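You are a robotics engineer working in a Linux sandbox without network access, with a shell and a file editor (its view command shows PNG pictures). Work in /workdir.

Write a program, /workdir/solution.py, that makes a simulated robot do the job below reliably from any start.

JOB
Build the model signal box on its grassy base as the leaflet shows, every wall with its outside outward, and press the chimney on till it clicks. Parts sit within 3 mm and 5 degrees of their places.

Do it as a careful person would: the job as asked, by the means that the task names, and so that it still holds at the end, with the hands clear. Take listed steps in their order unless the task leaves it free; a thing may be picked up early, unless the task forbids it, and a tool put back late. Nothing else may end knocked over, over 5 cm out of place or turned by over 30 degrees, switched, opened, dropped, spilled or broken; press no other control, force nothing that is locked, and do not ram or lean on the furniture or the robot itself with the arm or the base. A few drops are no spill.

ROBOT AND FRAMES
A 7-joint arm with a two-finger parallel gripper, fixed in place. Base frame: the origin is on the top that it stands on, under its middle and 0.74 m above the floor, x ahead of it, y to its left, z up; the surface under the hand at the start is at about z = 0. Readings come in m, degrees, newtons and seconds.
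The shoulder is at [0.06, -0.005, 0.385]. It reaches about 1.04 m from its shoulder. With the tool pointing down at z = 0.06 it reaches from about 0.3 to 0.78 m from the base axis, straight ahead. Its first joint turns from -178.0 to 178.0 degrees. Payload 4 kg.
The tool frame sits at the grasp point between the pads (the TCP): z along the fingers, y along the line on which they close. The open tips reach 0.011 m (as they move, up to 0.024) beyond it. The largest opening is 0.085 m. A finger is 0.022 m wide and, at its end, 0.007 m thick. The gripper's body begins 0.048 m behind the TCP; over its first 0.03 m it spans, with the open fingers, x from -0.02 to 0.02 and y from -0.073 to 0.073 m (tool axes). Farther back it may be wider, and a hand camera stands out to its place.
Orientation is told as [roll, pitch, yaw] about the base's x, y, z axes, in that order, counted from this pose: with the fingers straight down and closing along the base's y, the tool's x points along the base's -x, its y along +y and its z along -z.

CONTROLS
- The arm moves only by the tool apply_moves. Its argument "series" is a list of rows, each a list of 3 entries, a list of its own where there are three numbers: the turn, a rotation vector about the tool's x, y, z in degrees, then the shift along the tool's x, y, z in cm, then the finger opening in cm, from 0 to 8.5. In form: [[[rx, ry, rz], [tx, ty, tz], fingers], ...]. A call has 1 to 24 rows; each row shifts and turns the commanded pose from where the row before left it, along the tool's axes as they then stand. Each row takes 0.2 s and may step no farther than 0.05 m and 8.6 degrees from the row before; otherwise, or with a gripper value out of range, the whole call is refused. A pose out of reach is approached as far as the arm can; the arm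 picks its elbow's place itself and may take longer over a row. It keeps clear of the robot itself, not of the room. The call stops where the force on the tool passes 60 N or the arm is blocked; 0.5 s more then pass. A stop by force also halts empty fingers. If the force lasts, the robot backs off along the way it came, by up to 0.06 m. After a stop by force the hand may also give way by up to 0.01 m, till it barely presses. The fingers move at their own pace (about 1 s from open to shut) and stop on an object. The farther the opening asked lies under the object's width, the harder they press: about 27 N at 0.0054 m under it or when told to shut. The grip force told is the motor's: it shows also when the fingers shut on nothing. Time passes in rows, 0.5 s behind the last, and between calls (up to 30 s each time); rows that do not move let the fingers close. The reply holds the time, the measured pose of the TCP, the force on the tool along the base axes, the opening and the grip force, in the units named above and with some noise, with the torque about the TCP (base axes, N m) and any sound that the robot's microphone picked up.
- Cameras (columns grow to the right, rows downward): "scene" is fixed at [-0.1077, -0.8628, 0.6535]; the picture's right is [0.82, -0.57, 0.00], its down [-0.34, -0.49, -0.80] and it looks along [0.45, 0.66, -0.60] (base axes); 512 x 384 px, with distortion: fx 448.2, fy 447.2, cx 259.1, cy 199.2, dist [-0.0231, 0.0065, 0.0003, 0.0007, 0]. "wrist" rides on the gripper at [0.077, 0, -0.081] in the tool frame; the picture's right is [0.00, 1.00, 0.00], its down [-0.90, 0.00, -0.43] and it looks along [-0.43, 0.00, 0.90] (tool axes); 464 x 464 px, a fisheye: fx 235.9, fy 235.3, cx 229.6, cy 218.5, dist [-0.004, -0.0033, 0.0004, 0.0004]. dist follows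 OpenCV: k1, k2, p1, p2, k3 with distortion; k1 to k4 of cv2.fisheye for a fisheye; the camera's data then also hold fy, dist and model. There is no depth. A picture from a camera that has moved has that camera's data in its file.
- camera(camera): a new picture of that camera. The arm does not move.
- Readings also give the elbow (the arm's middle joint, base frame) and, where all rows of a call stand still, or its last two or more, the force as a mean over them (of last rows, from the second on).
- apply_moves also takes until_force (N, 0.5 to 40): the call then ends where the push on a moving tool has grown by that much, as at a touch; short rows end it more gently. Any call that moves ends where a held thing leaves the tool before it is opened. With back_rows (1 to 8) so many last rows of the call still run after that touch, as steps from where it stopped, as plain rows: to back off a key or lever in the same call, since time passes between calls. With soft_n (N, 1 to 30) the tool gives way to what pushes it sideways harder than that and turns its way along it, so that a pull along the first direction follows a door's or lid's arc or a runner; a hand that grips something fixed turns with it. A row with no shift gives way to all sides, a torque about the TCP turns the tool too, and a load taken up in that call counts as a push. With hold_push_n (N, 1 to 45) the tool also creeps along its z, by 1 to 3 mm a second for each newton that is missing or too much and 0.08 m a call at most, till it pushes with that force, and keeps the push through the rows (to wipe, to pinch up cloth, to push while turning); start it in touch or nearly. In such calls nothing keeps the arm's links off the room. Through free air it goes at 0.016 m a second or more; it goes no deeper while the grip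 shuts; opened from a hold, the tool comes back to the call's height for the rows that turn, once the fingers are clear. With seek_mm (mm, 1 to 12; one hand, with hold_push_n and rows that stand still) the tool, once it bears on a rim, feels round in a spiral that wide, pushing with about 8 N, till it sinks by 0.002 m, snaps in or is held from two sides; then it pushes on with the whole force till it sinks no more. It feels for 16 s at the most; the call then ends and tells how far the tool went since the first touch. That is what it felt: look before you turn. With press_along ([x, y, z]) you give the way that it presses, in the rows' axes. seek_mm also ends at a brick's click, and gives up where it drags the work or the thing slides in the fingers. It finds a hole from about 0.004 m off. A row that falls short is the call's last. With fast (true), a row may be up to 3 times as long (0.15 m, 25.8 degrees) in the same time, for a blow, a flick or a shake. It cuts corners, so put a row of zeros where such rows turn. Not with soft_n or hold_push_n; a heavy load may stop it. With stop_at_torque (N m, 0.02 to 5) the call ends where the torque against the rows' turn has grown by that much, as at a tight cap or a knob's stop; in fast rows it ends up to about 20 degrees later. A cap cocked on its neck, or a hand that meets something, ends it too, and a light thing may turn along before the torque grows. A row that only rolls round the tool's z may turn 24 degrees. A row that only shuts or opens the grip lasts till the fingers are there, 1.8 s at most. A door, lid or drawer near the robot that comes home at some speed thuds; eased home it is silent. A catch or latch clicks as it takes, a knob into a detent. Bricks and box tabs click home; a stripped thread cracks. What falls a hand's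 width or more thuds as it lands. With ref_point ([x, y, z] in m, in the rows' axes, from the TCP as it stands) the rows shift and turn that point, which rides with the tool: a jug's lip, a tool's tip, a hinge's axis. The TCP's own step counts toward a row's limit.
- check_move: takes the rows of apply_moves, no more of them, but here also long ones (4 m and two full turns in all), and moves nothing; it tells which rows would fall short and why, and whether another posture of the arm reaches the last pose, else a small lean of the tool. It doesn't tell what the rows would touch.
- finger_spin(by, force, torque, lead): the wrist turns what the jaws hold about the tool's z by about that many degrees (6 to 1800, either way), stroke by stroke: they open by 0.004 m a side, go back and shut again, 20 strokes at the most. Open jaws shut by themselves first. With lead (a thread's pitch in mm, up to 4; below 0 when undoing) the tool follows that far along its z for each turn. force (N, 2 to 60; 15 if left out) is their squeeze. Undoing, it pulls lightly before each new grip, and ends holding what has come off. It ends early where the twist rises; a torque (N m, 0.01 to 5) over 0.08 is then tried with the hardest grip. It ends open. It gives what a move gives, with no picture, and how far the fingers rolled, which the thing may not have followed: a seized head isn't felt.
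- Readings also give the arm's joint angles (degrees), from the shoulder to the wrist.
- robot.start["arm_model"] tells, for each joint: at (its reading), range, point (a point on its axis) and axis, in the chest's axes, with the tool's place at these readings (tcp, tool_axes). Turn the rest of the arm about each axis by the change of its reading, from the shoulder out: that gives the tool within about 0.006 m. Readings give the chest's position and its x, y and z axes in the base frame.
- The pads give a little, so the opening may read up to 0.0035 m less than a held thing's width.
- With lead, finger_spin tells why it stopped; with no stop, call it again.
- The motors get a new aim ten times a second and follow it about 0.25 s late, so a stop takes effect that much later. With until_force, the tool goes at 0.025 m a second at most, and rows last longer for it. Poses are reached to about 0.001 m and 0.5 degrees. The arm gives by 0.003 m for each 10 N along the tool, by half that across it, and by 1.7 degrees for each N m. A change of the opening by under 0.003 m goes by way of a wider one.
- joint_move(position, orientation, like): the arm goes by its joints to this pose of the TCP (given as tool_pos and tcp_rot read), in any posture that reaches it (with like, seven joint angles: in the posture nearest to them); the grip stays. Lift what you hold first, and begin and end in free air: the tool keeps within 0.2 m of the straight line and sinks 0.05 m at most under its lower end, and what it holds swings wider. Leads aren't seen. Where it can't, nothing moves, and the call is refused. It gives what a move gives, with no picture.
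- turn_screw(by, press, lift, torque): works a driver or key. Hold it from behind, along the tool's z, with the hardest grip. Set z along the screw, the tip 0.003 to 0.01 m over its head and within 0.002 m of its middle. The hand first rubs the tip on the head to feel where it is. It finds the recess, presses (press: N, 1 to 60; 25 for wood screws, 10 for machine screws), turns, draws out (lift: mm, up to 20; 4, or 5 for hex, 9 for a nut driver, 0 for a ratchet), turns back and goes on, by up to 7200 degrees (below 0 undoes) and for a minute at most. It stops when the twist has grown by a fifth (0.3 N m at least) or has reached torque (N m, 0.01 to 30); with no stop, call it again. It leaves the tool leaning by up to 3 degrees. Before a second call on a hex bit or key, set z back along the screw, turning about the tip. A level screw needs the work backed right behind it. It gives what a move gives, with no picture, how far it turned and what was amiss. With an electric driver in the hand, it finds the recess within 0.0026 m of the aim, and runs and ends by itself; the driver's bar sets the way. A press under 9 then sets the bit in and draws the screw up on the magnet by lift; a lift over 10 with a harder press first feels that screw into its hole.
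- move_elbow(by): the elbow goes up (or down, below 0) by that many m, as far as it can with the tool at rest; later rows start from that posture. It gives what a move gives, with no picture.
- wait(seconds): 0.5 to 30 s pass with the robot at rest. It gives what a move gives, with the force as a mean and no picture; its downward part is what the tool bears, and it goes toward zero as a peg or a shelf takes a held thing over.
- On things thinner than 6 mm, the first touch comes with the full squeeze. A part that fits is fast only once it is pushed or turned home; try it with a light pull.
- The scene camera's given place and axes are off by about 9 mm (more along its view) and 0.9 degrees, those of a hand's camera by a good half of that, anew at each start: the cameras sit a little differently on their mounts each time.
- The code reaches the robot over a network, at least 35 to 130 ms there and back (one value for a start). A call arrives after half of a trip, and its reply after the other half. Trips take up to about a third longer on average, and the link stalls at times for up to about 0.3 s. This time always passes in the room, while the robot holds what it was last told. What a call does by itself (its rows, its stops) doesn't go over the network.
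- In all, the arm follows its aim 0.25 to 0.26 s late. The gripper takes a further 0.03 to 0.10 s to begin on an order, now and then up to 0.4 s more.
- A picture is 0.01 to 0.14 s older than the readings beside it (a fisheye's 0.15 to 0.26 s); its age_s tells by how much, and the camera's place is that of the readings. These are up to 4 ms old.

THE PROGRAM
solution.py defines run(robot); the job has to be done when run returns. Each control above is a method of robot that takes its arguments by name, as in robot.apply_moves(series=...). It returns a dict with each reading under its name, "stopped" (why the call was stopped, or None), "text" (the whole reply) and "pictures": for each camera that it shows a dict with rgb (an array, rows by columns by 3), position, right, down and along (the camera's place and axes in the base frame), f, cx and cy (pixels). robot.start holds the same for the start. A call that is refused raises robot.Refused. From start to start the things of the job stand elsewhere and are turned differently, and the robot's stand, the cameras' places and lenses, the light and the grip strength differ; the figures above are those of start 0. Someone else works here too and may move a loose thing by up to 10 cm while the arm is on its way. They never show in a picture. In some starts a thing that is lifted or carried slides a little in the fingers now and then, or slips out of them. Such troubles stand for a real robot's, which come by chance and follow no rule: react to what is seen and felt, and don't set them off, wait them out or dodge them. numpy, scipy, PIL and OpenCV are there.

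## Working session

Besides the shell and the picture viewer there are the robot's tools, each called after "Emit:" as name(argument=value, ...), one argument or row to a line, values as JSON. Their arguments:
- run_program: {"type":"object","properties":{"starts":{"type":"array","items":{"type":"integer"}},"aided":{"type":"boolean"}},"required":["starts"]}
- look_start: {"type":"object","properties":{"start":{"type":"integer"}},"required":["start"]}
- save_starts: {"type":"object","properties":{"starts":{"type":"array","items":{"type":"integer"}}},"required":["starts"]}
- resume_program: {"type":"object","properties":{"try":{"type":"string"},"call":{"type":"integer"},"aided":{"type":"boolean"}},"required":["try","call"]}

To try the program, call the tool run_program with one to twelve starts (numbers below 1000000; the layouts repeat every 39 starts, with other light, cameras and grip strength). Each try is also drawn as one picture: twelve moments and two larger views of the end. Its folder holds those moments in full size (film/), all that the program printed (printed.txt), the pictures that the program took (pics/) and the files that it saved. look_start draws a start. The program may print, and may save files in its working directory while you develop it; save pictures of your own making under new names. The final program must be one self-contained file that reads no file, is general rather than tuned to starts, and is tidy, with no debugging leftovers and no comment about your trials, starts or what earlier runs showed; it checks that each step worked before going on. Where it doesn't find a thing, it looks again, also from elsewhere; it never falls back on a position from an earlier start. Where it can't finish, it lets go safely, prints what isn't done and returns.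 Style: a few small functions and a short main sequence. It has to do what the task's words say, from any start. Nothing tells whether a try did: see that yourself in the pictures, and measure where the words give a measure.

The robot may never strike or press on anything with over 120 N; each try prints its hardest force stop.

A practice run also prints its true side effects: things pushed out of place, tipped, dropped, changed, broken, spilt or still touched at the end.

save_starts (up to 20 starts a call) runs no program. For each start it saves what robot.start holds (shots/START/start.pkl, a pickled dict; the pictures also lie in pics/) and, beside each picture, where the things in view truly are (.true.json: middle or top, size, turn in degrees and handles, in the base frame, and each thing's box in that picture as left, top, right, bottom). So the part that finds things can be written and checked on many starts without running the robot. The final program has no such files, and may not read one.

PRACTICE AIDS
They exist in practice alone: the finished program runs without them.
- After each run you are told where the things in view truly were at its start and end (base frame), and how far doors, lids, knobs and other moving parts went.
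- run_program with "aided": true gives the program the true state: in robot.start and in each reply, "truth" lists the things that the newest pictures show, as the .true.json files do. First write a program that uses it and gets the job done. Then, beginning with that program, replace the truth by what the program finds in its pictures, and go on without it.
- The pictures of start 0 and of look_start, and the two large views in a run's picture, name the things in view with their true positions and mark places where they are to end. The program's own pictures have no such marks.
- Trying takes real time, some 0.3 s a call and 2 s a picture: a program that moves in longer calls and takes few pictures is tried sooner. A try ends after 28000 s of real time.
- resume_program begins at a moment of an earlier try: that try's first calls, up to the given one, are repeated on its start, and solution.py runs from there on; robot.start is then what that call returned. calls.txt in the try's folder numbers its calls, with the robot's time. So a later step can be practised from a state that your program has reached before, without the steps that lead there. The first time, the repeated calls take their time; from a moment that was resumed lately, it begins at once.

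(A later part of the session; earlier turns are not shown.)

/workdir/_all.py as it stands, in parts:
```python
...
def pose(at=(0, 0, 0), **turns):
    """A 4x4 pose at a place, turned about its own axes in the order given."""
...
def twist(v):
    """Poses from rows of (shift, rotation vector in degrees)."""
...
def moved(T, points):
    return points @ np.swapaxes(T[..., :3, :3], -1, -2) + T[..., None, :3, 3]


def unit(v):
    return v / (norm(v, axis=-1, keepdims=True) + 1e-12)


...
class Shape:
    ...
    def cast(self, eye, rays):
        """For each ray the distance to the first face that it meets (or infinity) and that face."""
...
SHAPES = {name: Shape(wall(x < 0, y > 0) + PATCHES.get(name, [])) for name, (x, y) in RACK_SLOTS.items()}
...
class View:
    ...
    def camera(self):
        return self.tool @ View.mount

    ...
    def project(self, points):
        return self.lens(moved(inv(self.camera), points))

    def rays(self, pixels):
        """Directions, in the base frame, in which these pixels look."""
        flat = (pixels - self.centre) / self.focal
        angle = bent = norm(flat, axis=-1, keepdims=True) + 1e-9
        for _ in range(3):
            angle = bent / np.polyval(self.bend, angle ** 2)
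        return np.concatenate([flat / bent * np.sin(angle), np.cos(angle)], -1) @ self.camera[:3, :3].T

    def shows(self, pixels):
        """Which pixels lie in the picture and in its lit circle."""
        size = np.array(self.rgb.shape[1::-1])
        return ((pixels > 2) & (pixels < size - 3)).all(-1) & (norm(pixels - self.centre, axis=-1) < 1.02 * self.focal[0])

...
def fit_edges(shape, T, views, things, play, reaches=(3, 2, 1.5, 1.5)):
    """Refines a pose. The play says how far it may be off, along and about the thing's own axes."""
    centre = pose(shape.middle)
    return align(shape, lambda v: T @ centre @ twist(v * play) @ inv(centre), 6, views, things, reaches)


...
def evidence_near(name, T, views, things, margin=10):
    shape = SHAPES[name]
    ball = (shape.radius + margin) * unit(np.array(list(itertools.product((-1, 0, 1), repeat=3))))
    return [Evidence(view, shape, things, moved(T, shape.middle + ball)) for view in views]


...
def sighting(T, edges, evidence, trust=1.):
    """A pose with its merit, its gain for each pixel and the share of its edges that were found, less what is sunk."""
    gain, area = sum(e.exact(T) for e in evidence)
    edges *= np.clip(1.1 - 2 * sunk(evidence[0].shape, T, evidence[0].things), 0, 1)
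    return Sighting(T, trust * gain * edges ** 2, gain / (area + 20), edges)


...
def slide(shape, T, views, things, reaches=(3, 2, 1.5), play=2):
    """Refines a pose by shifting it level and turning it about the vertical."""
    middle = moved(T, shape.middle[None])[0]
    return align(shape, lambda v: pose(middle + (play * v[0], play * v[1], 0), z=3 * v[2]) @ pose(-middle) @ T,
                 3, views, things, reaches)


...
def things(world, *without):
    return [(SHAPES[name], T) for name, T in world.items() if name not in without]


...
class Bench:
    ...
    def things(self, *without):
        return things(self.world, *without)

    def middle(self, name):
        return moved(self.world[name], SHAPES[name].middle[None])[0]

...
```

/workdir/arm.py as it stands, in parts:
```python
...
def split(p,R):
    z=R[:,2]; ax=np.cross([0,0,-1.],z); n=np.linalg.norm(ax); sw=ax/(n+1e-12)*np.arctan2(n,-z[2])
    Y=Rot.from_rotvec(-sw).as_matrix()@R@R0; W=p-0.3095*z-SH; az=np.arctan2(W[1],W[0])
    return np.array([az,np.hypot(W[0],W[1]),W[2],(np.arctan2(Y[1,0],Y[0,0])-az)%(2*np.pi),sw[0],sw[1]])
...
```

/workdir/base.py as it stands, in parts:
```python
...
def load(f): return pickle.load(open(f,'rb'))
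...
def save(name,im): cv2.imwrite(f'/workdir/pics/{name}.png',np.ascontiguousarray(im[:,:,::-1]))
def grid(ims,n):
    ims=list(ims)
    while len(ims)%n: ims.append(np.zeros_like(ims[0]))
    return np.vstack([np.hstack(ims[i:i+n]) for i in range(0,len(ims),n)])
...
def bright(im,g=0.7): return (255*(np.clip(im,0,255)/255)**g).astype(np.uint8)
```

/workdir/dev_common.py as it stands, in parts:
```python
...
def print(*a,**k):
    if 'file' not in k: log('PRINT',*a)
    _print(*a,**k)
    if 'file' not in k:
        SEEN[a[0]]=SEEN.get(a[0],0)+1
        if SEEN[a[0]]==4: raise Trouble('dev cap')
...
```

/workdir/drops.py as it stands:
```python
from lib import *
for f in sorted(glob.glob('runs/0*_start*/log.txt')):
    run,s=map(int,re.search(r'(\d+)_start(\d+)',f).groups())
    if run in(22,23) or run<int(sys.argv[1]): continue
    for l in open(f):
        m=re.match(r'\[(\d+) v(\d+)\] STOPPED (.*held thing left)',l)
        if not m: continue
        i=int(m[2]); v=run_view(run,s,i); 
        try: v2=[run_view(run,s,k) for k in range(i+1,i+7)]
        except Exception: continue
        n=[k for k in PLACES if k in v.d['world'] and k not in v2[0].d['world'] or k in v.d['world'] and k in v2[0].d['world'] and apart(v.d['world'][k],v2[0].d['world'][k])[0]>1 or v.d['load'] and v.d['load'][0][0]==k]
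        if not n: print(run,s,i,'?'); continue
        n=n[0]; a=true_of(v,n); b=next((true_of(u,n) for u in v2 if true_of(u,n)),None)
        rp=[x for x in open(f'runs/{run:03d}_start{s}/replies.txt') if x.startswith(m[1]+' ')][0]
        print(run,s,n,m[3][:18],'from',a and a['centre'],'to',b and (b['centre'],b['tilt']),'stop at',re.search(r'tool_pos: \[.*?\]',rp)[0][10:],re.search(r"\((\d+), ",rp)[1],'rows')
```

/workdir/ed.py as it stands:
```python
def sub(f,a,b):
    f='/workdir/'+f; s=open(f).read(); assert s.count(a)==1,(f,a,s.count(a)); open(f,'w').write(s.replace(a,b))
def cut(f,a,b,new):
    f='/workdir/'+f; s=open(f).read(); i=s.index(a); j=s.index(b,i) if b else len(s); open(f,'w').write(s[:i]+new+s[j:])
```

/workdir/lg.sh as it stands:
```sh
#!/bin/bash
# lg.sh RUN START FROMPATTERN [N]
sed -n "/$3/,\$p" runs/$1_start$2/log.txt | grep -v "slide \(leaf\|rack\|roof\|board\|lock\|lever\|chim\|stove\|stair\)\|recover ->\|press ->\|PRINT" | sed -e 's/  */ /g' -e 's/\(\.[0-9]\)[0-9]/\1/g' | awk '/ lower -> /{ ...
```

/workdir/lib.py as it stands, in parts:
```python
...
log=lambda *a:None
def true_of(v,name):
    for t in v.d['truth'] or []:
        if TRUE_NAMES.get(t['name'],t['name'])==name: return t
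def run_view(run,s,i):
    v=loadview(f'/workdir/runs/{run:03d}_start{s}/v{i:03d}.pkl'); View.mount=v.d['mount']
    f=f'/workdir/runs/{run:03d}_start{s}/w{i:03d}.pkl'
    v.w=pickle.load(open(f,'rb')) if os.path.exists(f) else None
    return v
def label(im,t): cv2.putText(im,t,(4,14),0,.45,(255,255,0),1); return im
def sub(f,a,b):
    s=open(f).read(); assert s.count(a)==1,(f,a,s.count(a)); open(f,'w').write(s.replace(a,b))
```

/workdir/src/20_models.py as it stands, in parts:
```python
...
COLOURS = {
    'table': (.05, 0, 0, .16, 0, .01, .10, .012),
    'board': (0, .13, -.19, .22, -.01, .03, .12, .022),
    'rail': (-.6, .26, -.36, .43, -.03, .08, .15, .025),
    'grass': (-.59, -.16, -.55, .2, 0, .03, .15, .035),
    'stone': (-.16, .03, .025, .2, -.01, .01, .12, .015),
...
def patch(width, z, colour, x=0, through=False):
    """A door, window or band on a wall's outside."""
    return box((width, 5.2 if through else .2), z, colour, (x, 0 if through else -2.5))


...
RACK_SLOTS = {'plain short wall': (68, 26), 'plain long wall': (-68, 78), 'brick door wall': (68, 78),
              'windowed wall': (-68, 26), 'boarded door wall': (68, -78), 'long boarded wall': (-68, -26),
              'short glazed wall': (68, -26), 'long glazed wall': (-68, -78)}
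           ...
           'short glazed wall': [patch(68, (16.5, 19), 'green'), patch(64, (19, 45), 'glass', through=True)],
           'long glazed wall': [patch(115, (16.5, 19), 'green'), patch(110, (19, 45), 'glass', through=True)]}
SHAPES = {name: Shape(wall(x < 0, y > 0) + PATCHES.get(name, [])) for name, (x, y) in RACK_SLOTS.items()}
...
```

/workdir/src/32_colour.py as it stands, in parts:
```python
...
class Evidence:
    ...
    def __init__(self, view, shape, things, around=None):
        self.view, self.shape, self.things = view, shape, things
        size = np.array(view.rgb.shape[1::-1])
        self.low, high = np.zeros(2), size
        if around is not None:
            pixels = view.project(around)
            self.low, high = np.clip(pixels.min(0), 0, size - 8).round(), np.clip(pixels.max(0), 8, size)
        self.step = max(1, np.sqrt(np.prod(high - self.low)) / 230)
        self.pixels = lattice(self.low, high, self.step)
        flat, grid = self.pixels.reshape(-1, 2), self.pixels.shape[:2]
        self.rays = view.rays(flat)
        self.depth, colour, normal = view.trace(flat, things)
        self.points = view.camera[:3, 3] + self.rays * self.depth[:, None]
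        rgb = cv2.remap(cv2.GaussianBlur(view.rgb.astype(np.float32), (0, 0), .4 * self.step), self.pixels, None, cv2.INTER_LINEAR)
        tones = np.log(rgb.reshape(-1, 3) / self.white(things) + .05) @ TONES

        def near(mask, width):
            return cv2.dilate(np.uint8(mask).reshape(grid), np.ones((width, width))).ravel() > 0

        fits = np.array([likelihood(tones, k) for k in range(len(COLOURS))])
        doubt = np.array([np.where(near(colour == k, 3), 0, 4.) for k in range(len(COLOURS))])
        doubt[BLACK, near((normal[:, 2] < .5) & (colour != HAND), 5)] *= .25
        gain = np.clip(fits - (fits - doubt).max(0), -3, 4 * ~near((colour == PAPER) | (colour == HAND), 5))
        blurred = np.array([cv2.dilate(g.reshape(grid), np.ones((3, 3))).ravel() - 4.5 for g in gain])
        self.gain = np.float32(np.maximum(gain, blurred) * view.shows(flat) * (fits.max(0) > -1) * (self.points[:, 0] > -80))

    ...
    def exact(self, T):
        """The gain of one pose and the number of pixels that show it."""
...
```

```bash
cd /workdir
cat > test_orient.py <<'E'
from lib import *
out=[]; ims=[]
for a in sys.argv[2:]:
    run,s=map(int,a.split(':')); seen=set()
    for l in open(f'runs/{run:03d}_start{s}/log.txt'):
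        m=re.match(r'\[\d+ v(\d+)\] settle_wall (.*) -> S\(.*?\[(.*?)\]',l)
        if not m or m[2] in seen or sys.argv[1] not in m[2]: continue
        i,n=int(m[1]),m[2]; seen.add(n); v=run_view(run,s,i); W=v.d['world']; T=twist(np.array(m[3].split(),float)); th=things(W,n); S=SHAPES[n]
        mid=pose(S.middle); ev=evidence_near(n,T,[v],th); c=np.array([sighting(T@mid@q@inv(mid),1,ev).colours for q in (pose(),pose(x=180),pose(y=180),pose(z=180))])
        face=-unit(v.camera[:3,3]-moved(T,S.middle[None])[0])@T[:3,1]
        out.append((c[0]-c[1:].max(),a,n,face,c))
        if n=='long glazed wall' and len(ims)<6:
            x,z=np.meshgrid(np.arange(-64,64,.25),np.arange(52,-2,-.25)); ims.append(label(bright(cv2.remap(v.rgb,np.float32(v.project(moved(T,np.stack([x,0*x-2.5*np.sign(face),z],-1)))),None,cv2.INTER_CUBIC)),f'{a} {c[0]-c[1:].max():.2f}'))
for n in dict.fromkeys(o[2] for o in out):
    O=sorted([o for o in out if o[2]==n],key=lambda o:o[0]); print(n,np.array([o[0] for o in O]),'worst',O[0][1],round(O[0][3],2),O[0][4])
if ims: save('a',grid(ims,3))
E
python test_orient.py wall 25:{30,1,17,34,35,36,13,16,23,28} 24:{1,8,10,21,24,31}
```

```text
plain short wall [0. 0. 0. 0. 0. 0. 0. 0. 0. 0. 0. 0. 0. 0. 0. 0.] worst 25:30 0.69 [ 2.93 -1.18  2.93 -1.18]
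plain long wall [0. 0. 0. 0. 0. 0. 0. 0. 0. 0. 0. 0. 0. 0. 0. 0.] worst 25:30 0.55 [ 3.46 -0.91  3.46 -0.91]
brick door wall [0.14 0.14 0.16 0.16 0.17 0.21 0.23 0.24 0.24 0.27 0.27 0.29 0.31 0.32 0.32 0.33] worst 25:35 0.63 [ 2.41 -0.99  2.27 -0.99]
windowed wall [0.02 0.06 0.06 0.06 0.06 0.27 0.27 0.28 0.28 0.28 0.3  0.3  0.31 0.34 0.35 0.36] worst 24:8 0.53 [ 1.25 -0.17  1.23 -0.17]
boarded door wall [0.   0.59 0.71 0.75 0.81 0.82 0.83 0.85 0.85 0.86 0.86 0.88 0.89 0.9  0.93 1.05] worst 24:10 -0.62 [2.53 1.59 2.53 1.63]
long boarded wall [-0.13  0.07  0.07  0.07  0.09  0.09  0.11  0.11  0.11  0.12  0.12  0.13  0.13  0.14  0.14  0.14] worst 24:24 0.52 [1.23 1.37 1.18 1.37]
short glazed wall [0.02 0.05 0.06 0.06 0.06 0.07 0.07 0.08 0.08 0.08 0.09 0.09 0.12 0.13 0.14 0.18] worst 24:24 0.53 [1.61 1.15 0.93 1.59]
long glazed wall [-0.25 -0.23 -0.22 -0.16 -0.12 -0.12 -0.05  0.02  0.03  0.05  0.06  0.09  0.09  0.1   0.1   0.11] worst 25:30 0.7 [1.57 1.82 1.54 1.48]
```

View /workdir/pics/a.png

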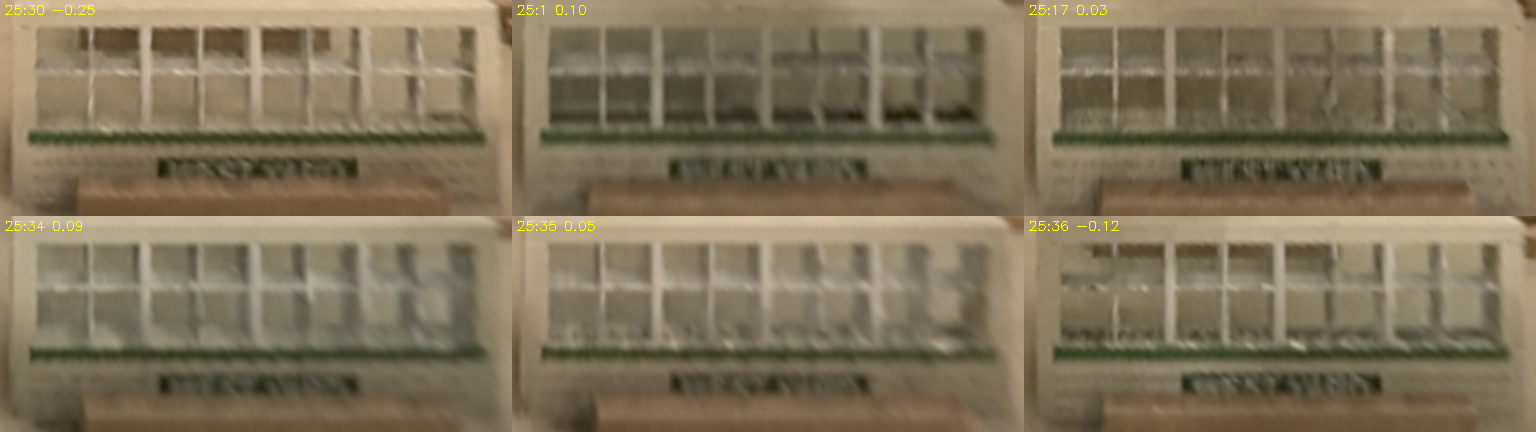

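```bash
cd /workdir && python - <<'E'
from ed import *
sub('src/20_models.py',"""'long glazed wall': [patch(115, (16.5, 19), 'green'), patch(110, (19, 45), 'glass', through=True)]}""","""'long glazed wall': [patch(115, (16.5, 19), 'green'), patch(50, (5, 12.3), 'green'),
                                patch(110, (19, 45), 'glass', through=True)]}""")
sub('src/32_colour.py',"""        tones = np.log(rgb""","""        self.tones = tones = np.log(rgb""")
E
cat > test_orient2.py <<'E'
from lib import *
def hits(e,T):
    at=np.flatnonzero(e.view.shows(e.pixels.reshape(-1,2)))
    depth,face=e.shape.cast(moved(inv(T),e.view.camera[None,:3,3])[0],e.rays[at]@T[:3,:3]); hit=depth<e.depth[at]+3
    return at[hit],face[hit]
MEAN=np.array([c[:3] for c in COLOURS.values()])
out=[]
for a in sys.argv[1:]:
    run,s=map(int,a.split(':')); N=len(glob.glob(f'runs/{run:03d}_start{s}/v*.pkl')); count=collections.Counter()
    for i in range(11,N):
        v=run_view(run,s,i); W=v.d['world']
        if v.d['load']: continue
        for n in RACK_SLOTS:
            if n not in W or 'plain' in n: continue
            t=true_of(v,n); S=SHAPES[n]; c=moved(W[n],S.middle[None])[0]
            if not t or t['tilt']>2 or norm(np.array(t['centre'])*1000-c)>2 or W[n][2,2]<.9: continue
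            d=v.camera[:3,3]-c; face=-unit(d)@W[n][:3,1]; key=(n,face>0)
            if norm(d)>210 or abs(face)<.35 or count[key]>1 or norm(v.project(c[None])[0]-v.centre)>150: continue
            th=things(W,n); ev=evidence_near(n,W[n],[v],th); mid=pose(S.middle); T0,e=fit_edges(S,W[n],[v],th,np.array([1,.7,.1,1,.05,.5]),(2,1.5))
            if ev[0].exact(T0)[1]<1500: continue
            count[key]+=1; r=[]
            for q in (pose(),pose(x=180),pose(y=180),pose(z=180)):
                T=T0@mid@q@inv(mid); at,f=hits(ev[0],T); big=abs(S.planes[f,1])>.9; M=MEAN[S.colours[f]][big]; O=ev[0].tones[at][big]
                cc=[np.corrcoef(M[:,k],O[:,k])[0,1] if M[:,k].std()>1e-3 else 0 for k in range(3)]
                r.append([sighting(T,1,ev).colours,slide(S,T,[v],th,[1.5],.1)[1],*cc])
            out.append(dict(a=a,i=i,n=n,face=face,r=np.array(r)))
pickle.dump(out,open(f'ori_{sys.argv[1]}.pkl','wb'))
E
(python test_orient2.py 25:{30,1,17,34,35,36,13} & python test_orient2.py 25:{16,23,28} 24:{8,10,21,24,31} ; wait) 2>&1 | tail -3
cat > ori_eval.py <<'E'
import pickle,glob,numpy as np
np.set_printoptions(suppress=True,linewidth=220,precision=2)
D=sum((pickle.load(open(f,'rb')) for f in glob.glob('ori_2*.pkl')),[])
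for n in dict.fromkeys(d['n'] for d in D):
  for side in (True,False):
    R=np.array([d['r'] for d in D if d['n']==n and (d['face']>0)==side])
    if not len(R): continue
    wrong=[1,2,3] if side else ([1,2,3] if 'glazed' in n else [1,3])
    m=R[:,0]-R[:,wrong].max(1); print(f'{n[:14]:14s}','out' if side else 'in ',len(R),'min',m.min(0),'10%',np.percentile(m,10,axis=0),'med',np.median(m,0),'true',np.median(R[:,0],0))
E
python ori_eval.py
```

```text
short glazed w out 25 min [-0.55 -0.07 -0.19 -0.22 -0.03] 10% [-0.32 -0.04 -0.18 -0.1   0.12] med [ 0.05 -0.   -0.02  0.18  0.21] true [1.95 0.79 0.47 0.62 0.7 ]
short glazed w in  17 min [ 0.11 -0.07 -0.96  0.62  0.09] 10% [ 0.17 -0.07 -0.91  0.64  0.16] med [ 0.22  0.   -0.84  0.68  0.17] true [ 1.67  0.74 -0.31  0.82  0.78]
brick door wal out 23 min [ 0.13 -0.11  0.05  0.18  0.09] 10% [ 0.15 -0.06  0.13  0.19  0.12] med [0.27 0.01 0.2  0.21 0.18] true [2.72 0.72 0.52 0.88 0.68]
boarded door w out 18 min [ 0.57 -0.11  0.78  0.82  0.87] 10% [ 0.8  -0.08  0.81  0.83  0.88] med [ 0.89 -0.01  0.87  0.87  0.91] true [2.21 0.72 0.87 0.87 0.91]
boarded door w in  16 min [ 0.64  0.03 -0.14 -0.06 -0.18] 10% [ 0.66  0.13 -0.13 -0.04 -0.16] med [ 0.68  0.18 -0.1   0.02 -0.1 ] true [1.65 0.84 0.   0.   0.  ]
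long boarded w out 23 min [-0.22 -0.16  0.14  0.19 -0.04] 10% [-0.09 -0.12  0.51  0.43  0.73] med [ 0.09 -0.01  0.6   0.75  0.82] true [1.36 0.75 0.6  0.75 0.82]
long boarded w in  29 min [ 0.13 -0.13 -0.14 -0.12 -0.05] 10% [ 0.14  0.   -0.13 -0.06 -0.02] med [ 0.15  0.04 -0.11 -0.03 -0.  ] true [1.01 0.88 0.   0.   0.  ]
windowed wall  out 22 min [ 0.16 -0.12 -0.07  0.1   0.01] 10% [ 0.21 -0.1  -0.05  0.12  0.04] med [ 0.28 -0.05  0.02  0.14  0.06] true [ 2.99  0.68 -0.04  0.79  0.6 ]
long glazed wa out 25 min [-0.35 -0.08 -0.08 -0.28  0.09] 10% [-0.28 -0.04 -0.06 -0.18  0.12] med [-0.05 -0.01  0.05  0.17  0.19] true [1.93 0.79 0.6  0.45 0.63]
long glazed wa in  16 min [ 0.3  -0.01 -1.02  0.44  0.05] 10% [ 0.31  0.02 -0.98  0.47  0.05] med [ 0.33  0.05 -0.94  0.52  0.07] true [ 2.7   0.84 -0.36  0.77  0.79]
```

```bash
cd /workdir && wc -l src/*.py && cat build.sh
```

```text
  132 src/10_geom.py
  136 src/20_models.py
   56 src/30_view.py
  126 src/32_colour.py
   70 src/35_edges.py
  162 src/37_find.py
  194 src/50_arm.py
  196 src/60_plan.py
  416 src/70_work.py
 1488 total
#!/bin/bash
# build.sh [dev files]: solution.py from src/
cd /workdir; cat src/*.py "$@" > solution.py; python -m pyflakes solution.py 2>/dev/null; python -c "compile(open('solution.py').read(),'s','exec')"
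```

```bash
cd /workdir && cat src/10_geom.py src/20_models.py src/30_view.py
```

```text
import collections
import contextlib
import functools
import itertools

import cv2
import numpy as np
from numpy.linalg import inv, norm
from scipy.optimize import linprog
from scipy.spatial.transform import Rotation


# ---------------------------------------------------------------- poses and solids

def pose(at=(0, 0, 0), **turns):
    """A 4x4 pose at a place, turned about its own axes in the order given."""
    T = np.eye(4)
    T[:3, 3] = at
    for axis, angle in turns.items():
        T[:3, :3] = T[:3, :3] @ cv2.Rodrigues(np.radians(angle) * np.eye(3)['xyz'.index(axis)])[0]
    return T


def twist(v):
    """Poses from rows of (shift, rotation vector in degrees)."""
    v = np.asarray(v, float)
    T = np.zeros(v.shape[:-1] + (4, 4))
    T[..., :3, :3] = Rotation.from_rotvec(v[..., 3:], degrees=True).as_matrix()
    T[..., :3, 3] = v[..., :3]
    T[..., 3, 3] = 1
    return T


def untwist(T):
    return np.append(T[:3, 3], Rotation.from_matrix(T[:3, :3]).as_rotvec(degrees=True))


def apart(A, B):
    """Distance and angle between two poses."""
    v = untwist(inv(A) @ B)
    return norm(v[:3]), norm(v[3:])


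def moved(T, points):
    return points @ np.swapaxes(T[..., :3, :3], -1, -2) + T[..., None, :3, 3]


def unit(v):
    return v / (norm(v, axis=-1, keepdims=True) + 1e-12)


def box(size, z, colour, at=(0, 0), top=None):
    """A solid is two rings of corners and a colour."""
    signs = np.array([(-.5, -.5), (.5, -.5), (.5, .5), (-.5, .5)])
    return [np.c_[signs * s + at, np.full(4, h)] for s, h in zip((size, top or size), z)] + [colour]


def drum(width, z, colour, at=(0, 0), sides=16):
    a = np.arange(sides) * 2 * np.pi / sides
    return [np.c_[np.c_[np.cos(a), np.sin(a)] * width / 2 + at, np.full(sides, h)] for h in z] + [colour]


def slab(outline, x, colour):
    """An outline in y and z, drawn out along x."""
    return [np.c_[np.full(len(outline), v), outline] for v in x] + [colour]


class Shape:
    """A union of convex solids, with points along its edges and over its faces."""

    def __init__(self, solids, step=3.0):
        planes, self.first, colours, edges, skin = [], [], [], [], []
        for low, high, colour in solids:
            n, k = len(low), len(planes)
            faces = [np.array([low[i], low[(i + 1) % n], high[(i + 1) % n], high[i]]) for i in range(n)] + [low, high]
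            for corners in faces:
                middle = corners.mean(0)
                areas = np.cross(corners - middle, np.roll(corners, -1, 0) - middle) / 2
                normal = unit(areas.sum(0))
                normal *= np.sign(normal @ (middle - np.r_[low, high].mean(0)))
                skin += [(p, len(planes), a) for p, a in spread(corners, norm(areas, axis=1), step)]
                planes.append(np.r_[normal, -normal @ middle])
            for i in range(n):
                j = (i + 1) % n
                for a, b, f, g in ((low[i], low[j], i, n), (high[i], high[j], i, n + 1), (low[j], high[j], i, j)):
                    count = max(1, round(norm(b - a) / min(step, 2.5)))
                    edges += [(a + (b - a) * (t + .5) / count, unit(b - a), k + f, k + g) for t in range(count)]
            self.first.append(k)
            colours += [COLOUR_NAMES.index(colour)] * len(faces)
        self.planes, self.colours = np.array(planes), np.array(colours)
        self.owner = np.searchsorted(self.first, np.arange(len(planes)), 'right') - 1
        self.corners = np.vstack([ring for solid in solids for ring in solid[:2]])
        self.bounds = np.array(list(itertools.product(*zip(self.corners.min(0), self.corners.max(0)))))
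        self.middle = self.bounds.mean(0)
        self.radius = norm(self.corners - self.middle, axis=1).max()
        edges = [np.array(column) for column in zip(*edges)]
        self.edges = [column[self.distance(edges[0]) > -0.05] for column in edges]
        points, face, area = (np.array(column) for column in zip(*skin))
        outer = self.distance(points + 0.05 * self.planes[face, :3]) > 0
        self.points, self.face, self.area = points[outer], face[outer], area[outer]

    def centre(self):
        """The centre of mass."""
        cells = np.array(list(itertools.product((np.arange(25) + .5) / 25, repeat=3)))
        points = self.bounds[0] + cells * np.ptp(self.bounds, axis=0)
        return points[self.distance(points) < 0].mean(0)

    def distance(self, points):
        """Distance of points from the surface, at least; negative inside."""
        height = points @ self.planes[:, :3].T + self.planes[:, 3]
        return np.maximum.reduceat(height, self.first, axis=1).min(1)

    def cast(self, eye, rays):
        """For each ray the distance to the first face that it meets (or infinity) and that face."""
        slope = (rays @ self.planes[:, :3].T + 1e-9).astype(np.float32)
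        t = -(self.planes[:, :3] @ eye + self.planes[:, 3]).astype(np.float32) / slope
        front = np.where(slope < 0, t, -np.inf)
        enter = np.maximum.reduceat(front, self.first, axis=1)
        leave = np.minimum.reduceat(np.where(slope > 0, t, np.inf), self.first, axis=1)
        depth = np.where((enter < leave) & (enter > 0), enter, np.inf)
        return depth.min(1), np.where(self.owner == depth.argmin(1)[:, None], front, -np.inf).argmax(1)


def spread(corners, areas, step):
    """Evenly spread points on a convex face, each with the area that it stands for."""
    middle = corners.mean(0)
    for a, b, area in zip(corners, np.roll(corners, -1, 0), areas):
        count = int(np.ceil(area / step ** 2))
        for i in range(count):
            out, along = np.sqrt((i + .5) / count), (.5 + i * .618034) % 1
            yield middle + out * (a + along * (b - a) - middle), area / count


# ---------------------------------------------------------------- the kit and the robot

# A tone is (brightness, red - green, blue - green), in logs and against the table top. Each colour has its mean tone,
# the way in which that changes with the light, and its further spread in brightness and in hue.
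COLOURS = {
    'table': (.05, 0, 0, .16, 0, .01, .10, .012),
    'board': (0, .13, -.19, .22, -.01, .03, .12, .022),
    'rail': (-.6, .26, -.36, .43, -.03, .08, .15, .025),
    'grass': (-.59, -.16, -.55, .2, 0, .03, .15, .035),
    'stone': (-.16, .03, .025, .2, -.01, .01, .12, .015),
    'plaster': (-.18, .12, -.12, .2, -.02, .02, .12, .022),
    'white': (.15, .05, -.03, .3, -.005, .015, .12, .02),
    'soot': (-1.45, .47, -.2, .25, -.08, .05, .25, .05),
    'brick': (-.92, .56, -.26, .25, -.11, .06, .28, .06),
    'wood': (-.55, .31, -.34, .23, -.04, .10, .18, .025),
    'green': (-1.15, -.27, -.37, .26, -.04, .04, .2, .07),
    'desk': (-1.4, .37, -.33, .36, -.07, .10, .22, .035),
    'black': (-1.3, .06, -.05, .28, -.02, .05, .16, .025),
    'blue': (-.92, -.03, .17, .28, -.03, .06, .18, .03),
    'steel': (-.36, .02, .05, .25, -.03, .06, .2, .025),
    'slate': (-.63, 0, .06, .18, 0, .01, .12, .016),
    'cream': (-.1, .105, -.18, .26, -.033, .05, .16, .025),
    'glass': (-.4, .05, -.09, .3, -.01, .02, .2, .035),
    'pot': (-.65, .45, -.3, .16, -.13, .12, .26, .03),
    'red': (-.8, .5, -.08, .3, -.23, .04, .26, .06),
    'yellow': (-.6, .17, -.5, .13, -.05, .20, .3, .03),
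    'paper': (.16, .05, -.03, .24, 0, .02, .12, .02),
    'hand': (-1.23, .06, -.06, .48, -.01, .03, .15, .04),
}
COLOUR_NAMES = list(COLOURS)
BLACK, PAPER, HAND = map(COLOUR_NAMES.index, ('black', 'paper', 'hand'))


def posts(z, colour):
    """The four slotted corner posts of a storey."""
    pieces = [((10.3, 10.3), (66.85, 43.85)), ((3.7, 3.8), (59.85, 47.1)),
              ((3.8, 3.7), (70.1, 36.85)), ((3.8, 3.8), (59.9, 36.9))]
    return [box(size, z, colour, np.multiply(at, corner)) for size, at in pieces for corner in CORNERS]


def rim(size, z, colour, at):
    (x, y), (length, width) = at, size
    return ([box((length + 4, 2), z, colour, (x, y + s * (width + 2) / 2)) for s in (-1, 1)]
            + [box((2, width), z, colour, (x + s * (length + 2) / 2, y)) for s in (-1, 1)])


def steps():
    ends = [-35 + 5.83 * i for i in range(10)] + [35]
    return [box((b - a, 22), z, colour, ((a + b) / 2, 0)) for i, (a, b) in enumerate(zip(ends, ends[1:]), 1)
            for z, colour in (((0, 6.2 * i - .8), 'brick'), ((6.2 * i - .8, 6.2 * i), 'stone'))]


def wall(long, brick):
    """A wall whose outside faces -y."""
    length = 122 if long else 76
    if not brick:
        return [box((length, 5), (0, 50), 'cream')]
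    return [box((length, 4.9), (.1, 55.9), 'brick'), box((length - 8, .2), (.1, 55.9), 'white', (0, 2.4)),
            box((length - .2, 4.8), (0, 56), 'plaster')]


def patch(width, z, colour, x=0, through=False):
    """A door, window or band on a wall's outside."""
    return box((width, 5.2 if through else .2), z, colour, (x, 0 if through else -2.5))


CORNERS = list(itertools.product((-1, 1), repeat=2))
RACK_SLOTS = {'plain short wall': (68, 26), 'plain long wall': (-68, 78), 'brick door wall': (68, 78),
              'windowed wall': (-68, 26), 'boarded door wall': (68, -78), 'long boarded wall': (-68, -26),
              'short glazed wall': (68, -26), 'long glazed wall': (-68, -78)}
RACK = [box((270, 210), (0, 6), 'board', (-12, 0))] + [box((98 if x < 0 else 60, 3), (6, 15), 'rail', (x, y + s * 4.7))
                                                       for x, y in RACK_SLOTS.values() for s in (-1, 1)]
PATCHES = {'plain long wall': [patch(24, (.2, 55.8), 'soot')],
           'brick door wall': [patch(16.4, (2, 43.3), 'green')],
           'windowed wall': [patch(21, (19.5, 42), 'glass', x) for x in (-34, 0, 34)],
           'boarded door wall': [patch(68, (16.5, 19), 'green'), patch(16.4, (2, 43.7), 'green', -12.8)],
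           'long boarded wall': [patch(115, (16.5, 19), 'green')],
           'short glazed wall': [patch(68, (16.5, 19), 'green'), patch(64, (19, 45), 'glass', through=True)],
           'long glazed wall': [patch(115, (16.5, 19), 'green'), patch(50, (5, 12.3), 'green'),
                                patch(110, (19, 45), 'glass', through=True)]}
SHAPES = {name: Shape(wall(x < 0, y > 0) + PATCHES.get(name, [])) for name, (x, y) in RACK_SLOTS.items()}
SHAPES.update({
    'base': Shape([box((259, 149), (0, 17.8), 'grass', (-35.7, 0)), box((154, 108), (17.8, 18), 'stone'),
                   box((23.8, 68.5), (17.8, 18), 'plaster', (-150.9, -38.8)), *posts((18, 74), 'brick'),
                   *rim((71.6, 19.6), (18, 20.5), 'stone', (0, 0)), *rim((71.6, 23.6), (18, 20.5), 'plaster', (-113, 11.2)),
                   *[drum(4, (74, 78.5), 'stone', (67 * a, 44 * b), 6) for a, b in CORNERS]], 5),
    'floor': Shape([box((146, 100), (0, 6), 'wood'), box((36, 14), (6, 27), 'desk', (-6, 13)),
                    box((16, 9), (27, 27.3), 'paper', (-6, 13)), *posts((6, 56), 'green'),
                    *rim((61.6, 15.6), (6, 8.5), 'black', (-8, -20)), drum(4, (6, 11), 'black', (38, 18), 6)], 4),
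    'roof': Shape([box((146, 100), (0, 8.8), 'slate'), box((162, 116), (8.8, 9), 'slate'),
                   box((162, 116), (9, 30), 'slate', top=(56, 12)), box((40, 13.5), (27, 47), 'cream'),
                   box((41.8, 14.5), (47, 48), 'stone'), box((16, 16), (12, 25), 'stone', (42, 32)),
                   drum(5, (25, 31), 'stone', (42, 32), 6)], 4),
    'staircase': Shape(steps()),
    'locking frame': Shape([box((70, 17.8), (0, 26), 'blue')]
                           + [box((2, 18.2), (2, 26.2), 'steel', (10.8 * (i - 2.5), 0)) for i in range(6)], 2.5),
    'lever frame': Shape([box((60, 13.8), (0, 14.2), 'black')]
                         + [drum(2.6, (14.2, 27), colour, (10 * (i - 2.5), 0), 6)
                            for i, colour in enumerate('red red black blue black yellow'.split())], 2),
    'stove': Shape([drum(14.8, (0, 22), 'black'), drum(16, (22, 24), 'black'), drum(3.7, (24, 36), 'black', sides=8)], 2),
    'chimney': Shape([box((14, 14), (0, 26), 'brick'), box((16, 16), (26, 28), 'stone'), drum(7, (28, 35), 'pot')], 2),
    'rack': Shape(RACK, 8),
    'full rack': Shape(RACK + [(low + (x, y, 6), high + (x, y, 6), colour) for x, y in RACK_SLOTS.values()
                               for low, high, colour in wall(x < 0, y > 0)], 8),
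    'board': Shape([box((260, 310), (0, 6), 'board'), *[box((8, 90), (6, 13), 'rail', (x, -48)) for x in (-90, 0)]], 10),
    'leaflet': Shape([slab([(-96, 0), (96, 0), (96, 3), (-94, 3)], (-210, 210), 'paper'),
                      slab([(-96, 0), (-90, 0), (48, 262), (42, 265)], (-210, 210), 'paper')], 15),
    'room': Shape([box((40, 1600), (0, 999), 'paper', (20, -760)), box((1600, 40), (0, 999), 'paper', (-800, 20))], 90),
    'stand': Shape([box((226, 370), (70, 100), 'hand', (10, 33)), drum(240, (0, 70), 'hand'),
                    drum(110, (100, 450), 'hand', (60, 0))], 40),
})
SHOULDER = np.array([60., 0, 385])
WRIST = 309.5
HAND_BODY = Shape([drum(90, (-WRIST - 45, -80), 'hand', sides=10), box((42, 96), (-165, -135), 'hand', (60, 0)),
                   box((48, 44), (-130, -80), 'hand', (88, 0))], 10)


def tip(opening):
    """How far the fingertips reach beyond the tool point."""
    return np.sqrt(57.5 ** 2 - (opening / 2 - 5.5) ** 2) - 33


@functools.cache
def hand(opening):
    """The fingers and the palm, in the tool frame."""
    y, z = opening / 2, tip(opening)
    swing = np.arcsin(37 / 57.5) - np.arcsin((y - 5.5) / 57.5) - .12
    knee = np.array([30.6 + 31.7 * np.cos(swing), -83.5 + 31.7 * np.sin(swing)])
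    links = [([(y, z), (y + 7, z), (y + 8, z - 37), (y, z - 37)], 11),
             ([(y + 4, z - 30), (y + 13, z - 27), (y + 32, z - 48), (y + 26, z - 58), (y + 2, z - 47)], 14),
             ([(y + 2, z - 41), (y + 13, z - 42), (20, -82), (7, -75)], 19.5),
             ([(y + 19, z - 47), (y + 32, z - 48), knee + (8, -5), (30, -90)], 14)]
    fingers = [slab(np.multiply(outline, (side, 1)), (-x, x), 'hand') for outline, x in links for side in (-1, 1)]
    return Shape(fingers + [box((62, 84), (-80, -49), 'hand', top=(40, 56))], 4)


# ---------------------------------------------------------------- pictures

class View:
    """A picture of the hand camera. Its place is the tool's place times the mount, which all views share."""
    mount = np.eye(4)

    def __init__(self, picture, tool, opening, load=()):
        self.rgb, self.tool = picture['rgb'], tool
        self.carried = [(hand(opening), tool), *((shape, tool @ T) for shape, T in load)]
        self.focal = np.array([picture['f'], picture['fy']])
        self.centre = np.array([picture['cx'], picture['cy']])
        self.bend = np.r_[picture['dist'][::-1], 1]

    @property
    def camera(self):
        return self.tool @ View.mount

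    def lens(self, points):
        """Pixels of points that are given in the camera's frame."""
        off = np.hypot(points[..., 0], points[..., 1]) + 1e-6
        angle = np.arctan2(off, points[..., 2])
        return points[..., :2] * (angle * np.polyval(self.bend, angle ** 2) / off)[..., None] * self.focal + self.centre

    def project(self, points):
        return self.lens(moved(inv(self.camera), points))

    def rays(self, pixels):
        """Directions, in the base frame, in which these pixels look."""
        flat = (pixels - self.centre) / self.focal
        angle = bent = norm(flat, axis=-1, keepdims=True) + 1e-9
        for _ in range(3):
            angle = bent / np.polyval(self.bend, angle ** 2)
        return np.concatenate([flat / bent * np.sin(angle), np.cos(angle)], -1) @ self.camera[:3, :3].T

    def shows(self, pixels):
        """Which pixels lie in the picture and in its lit circle."""
        size = np.array(self.rgb.shape[1::-1])
        return ((pixels > 2) & (pixels < size - 3)).all(-1) & (norm(pixels - self.centre, axis=-1) < 1.02 * self.focal[0])

    def trace(self, pixels, things):
        """Depth, colour and face normal of what these pixels should show of the things, the hand and the table."""
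        eye, rays = self.camera[:3, 3], self.rays(pixels)
        depth = eye[2] / np.maximum(-rays[:, 2], 1e-3)
        colour, normal = np.zeros(len(rays), int), np.tile([0., 0, 1], (len(rays), 1))
        for shape, T in [*things, *self.carried]:
            offset = moved(T, shape.middle[None])[0] - eye
            near = np.flatnonzero((rays @ offset > np.sqrt(max(offset @ offset - shape.radius ** 2, 0)))
                                  | (norm(offset) < shape.radius))
            if len(near):
                d, face = shape.cast(moved(inv(T), eye[None])[0], rays[near] @ T[:3, :3])
                hit = d < depth[near]
                near, face = near[hit], face[hit]
                depth[near], colour[near], normal[near] = d[hit], shape.colours[face], shape.planes[face, :3] @ T[:3, :3].T
        return depth, colour, normal
```

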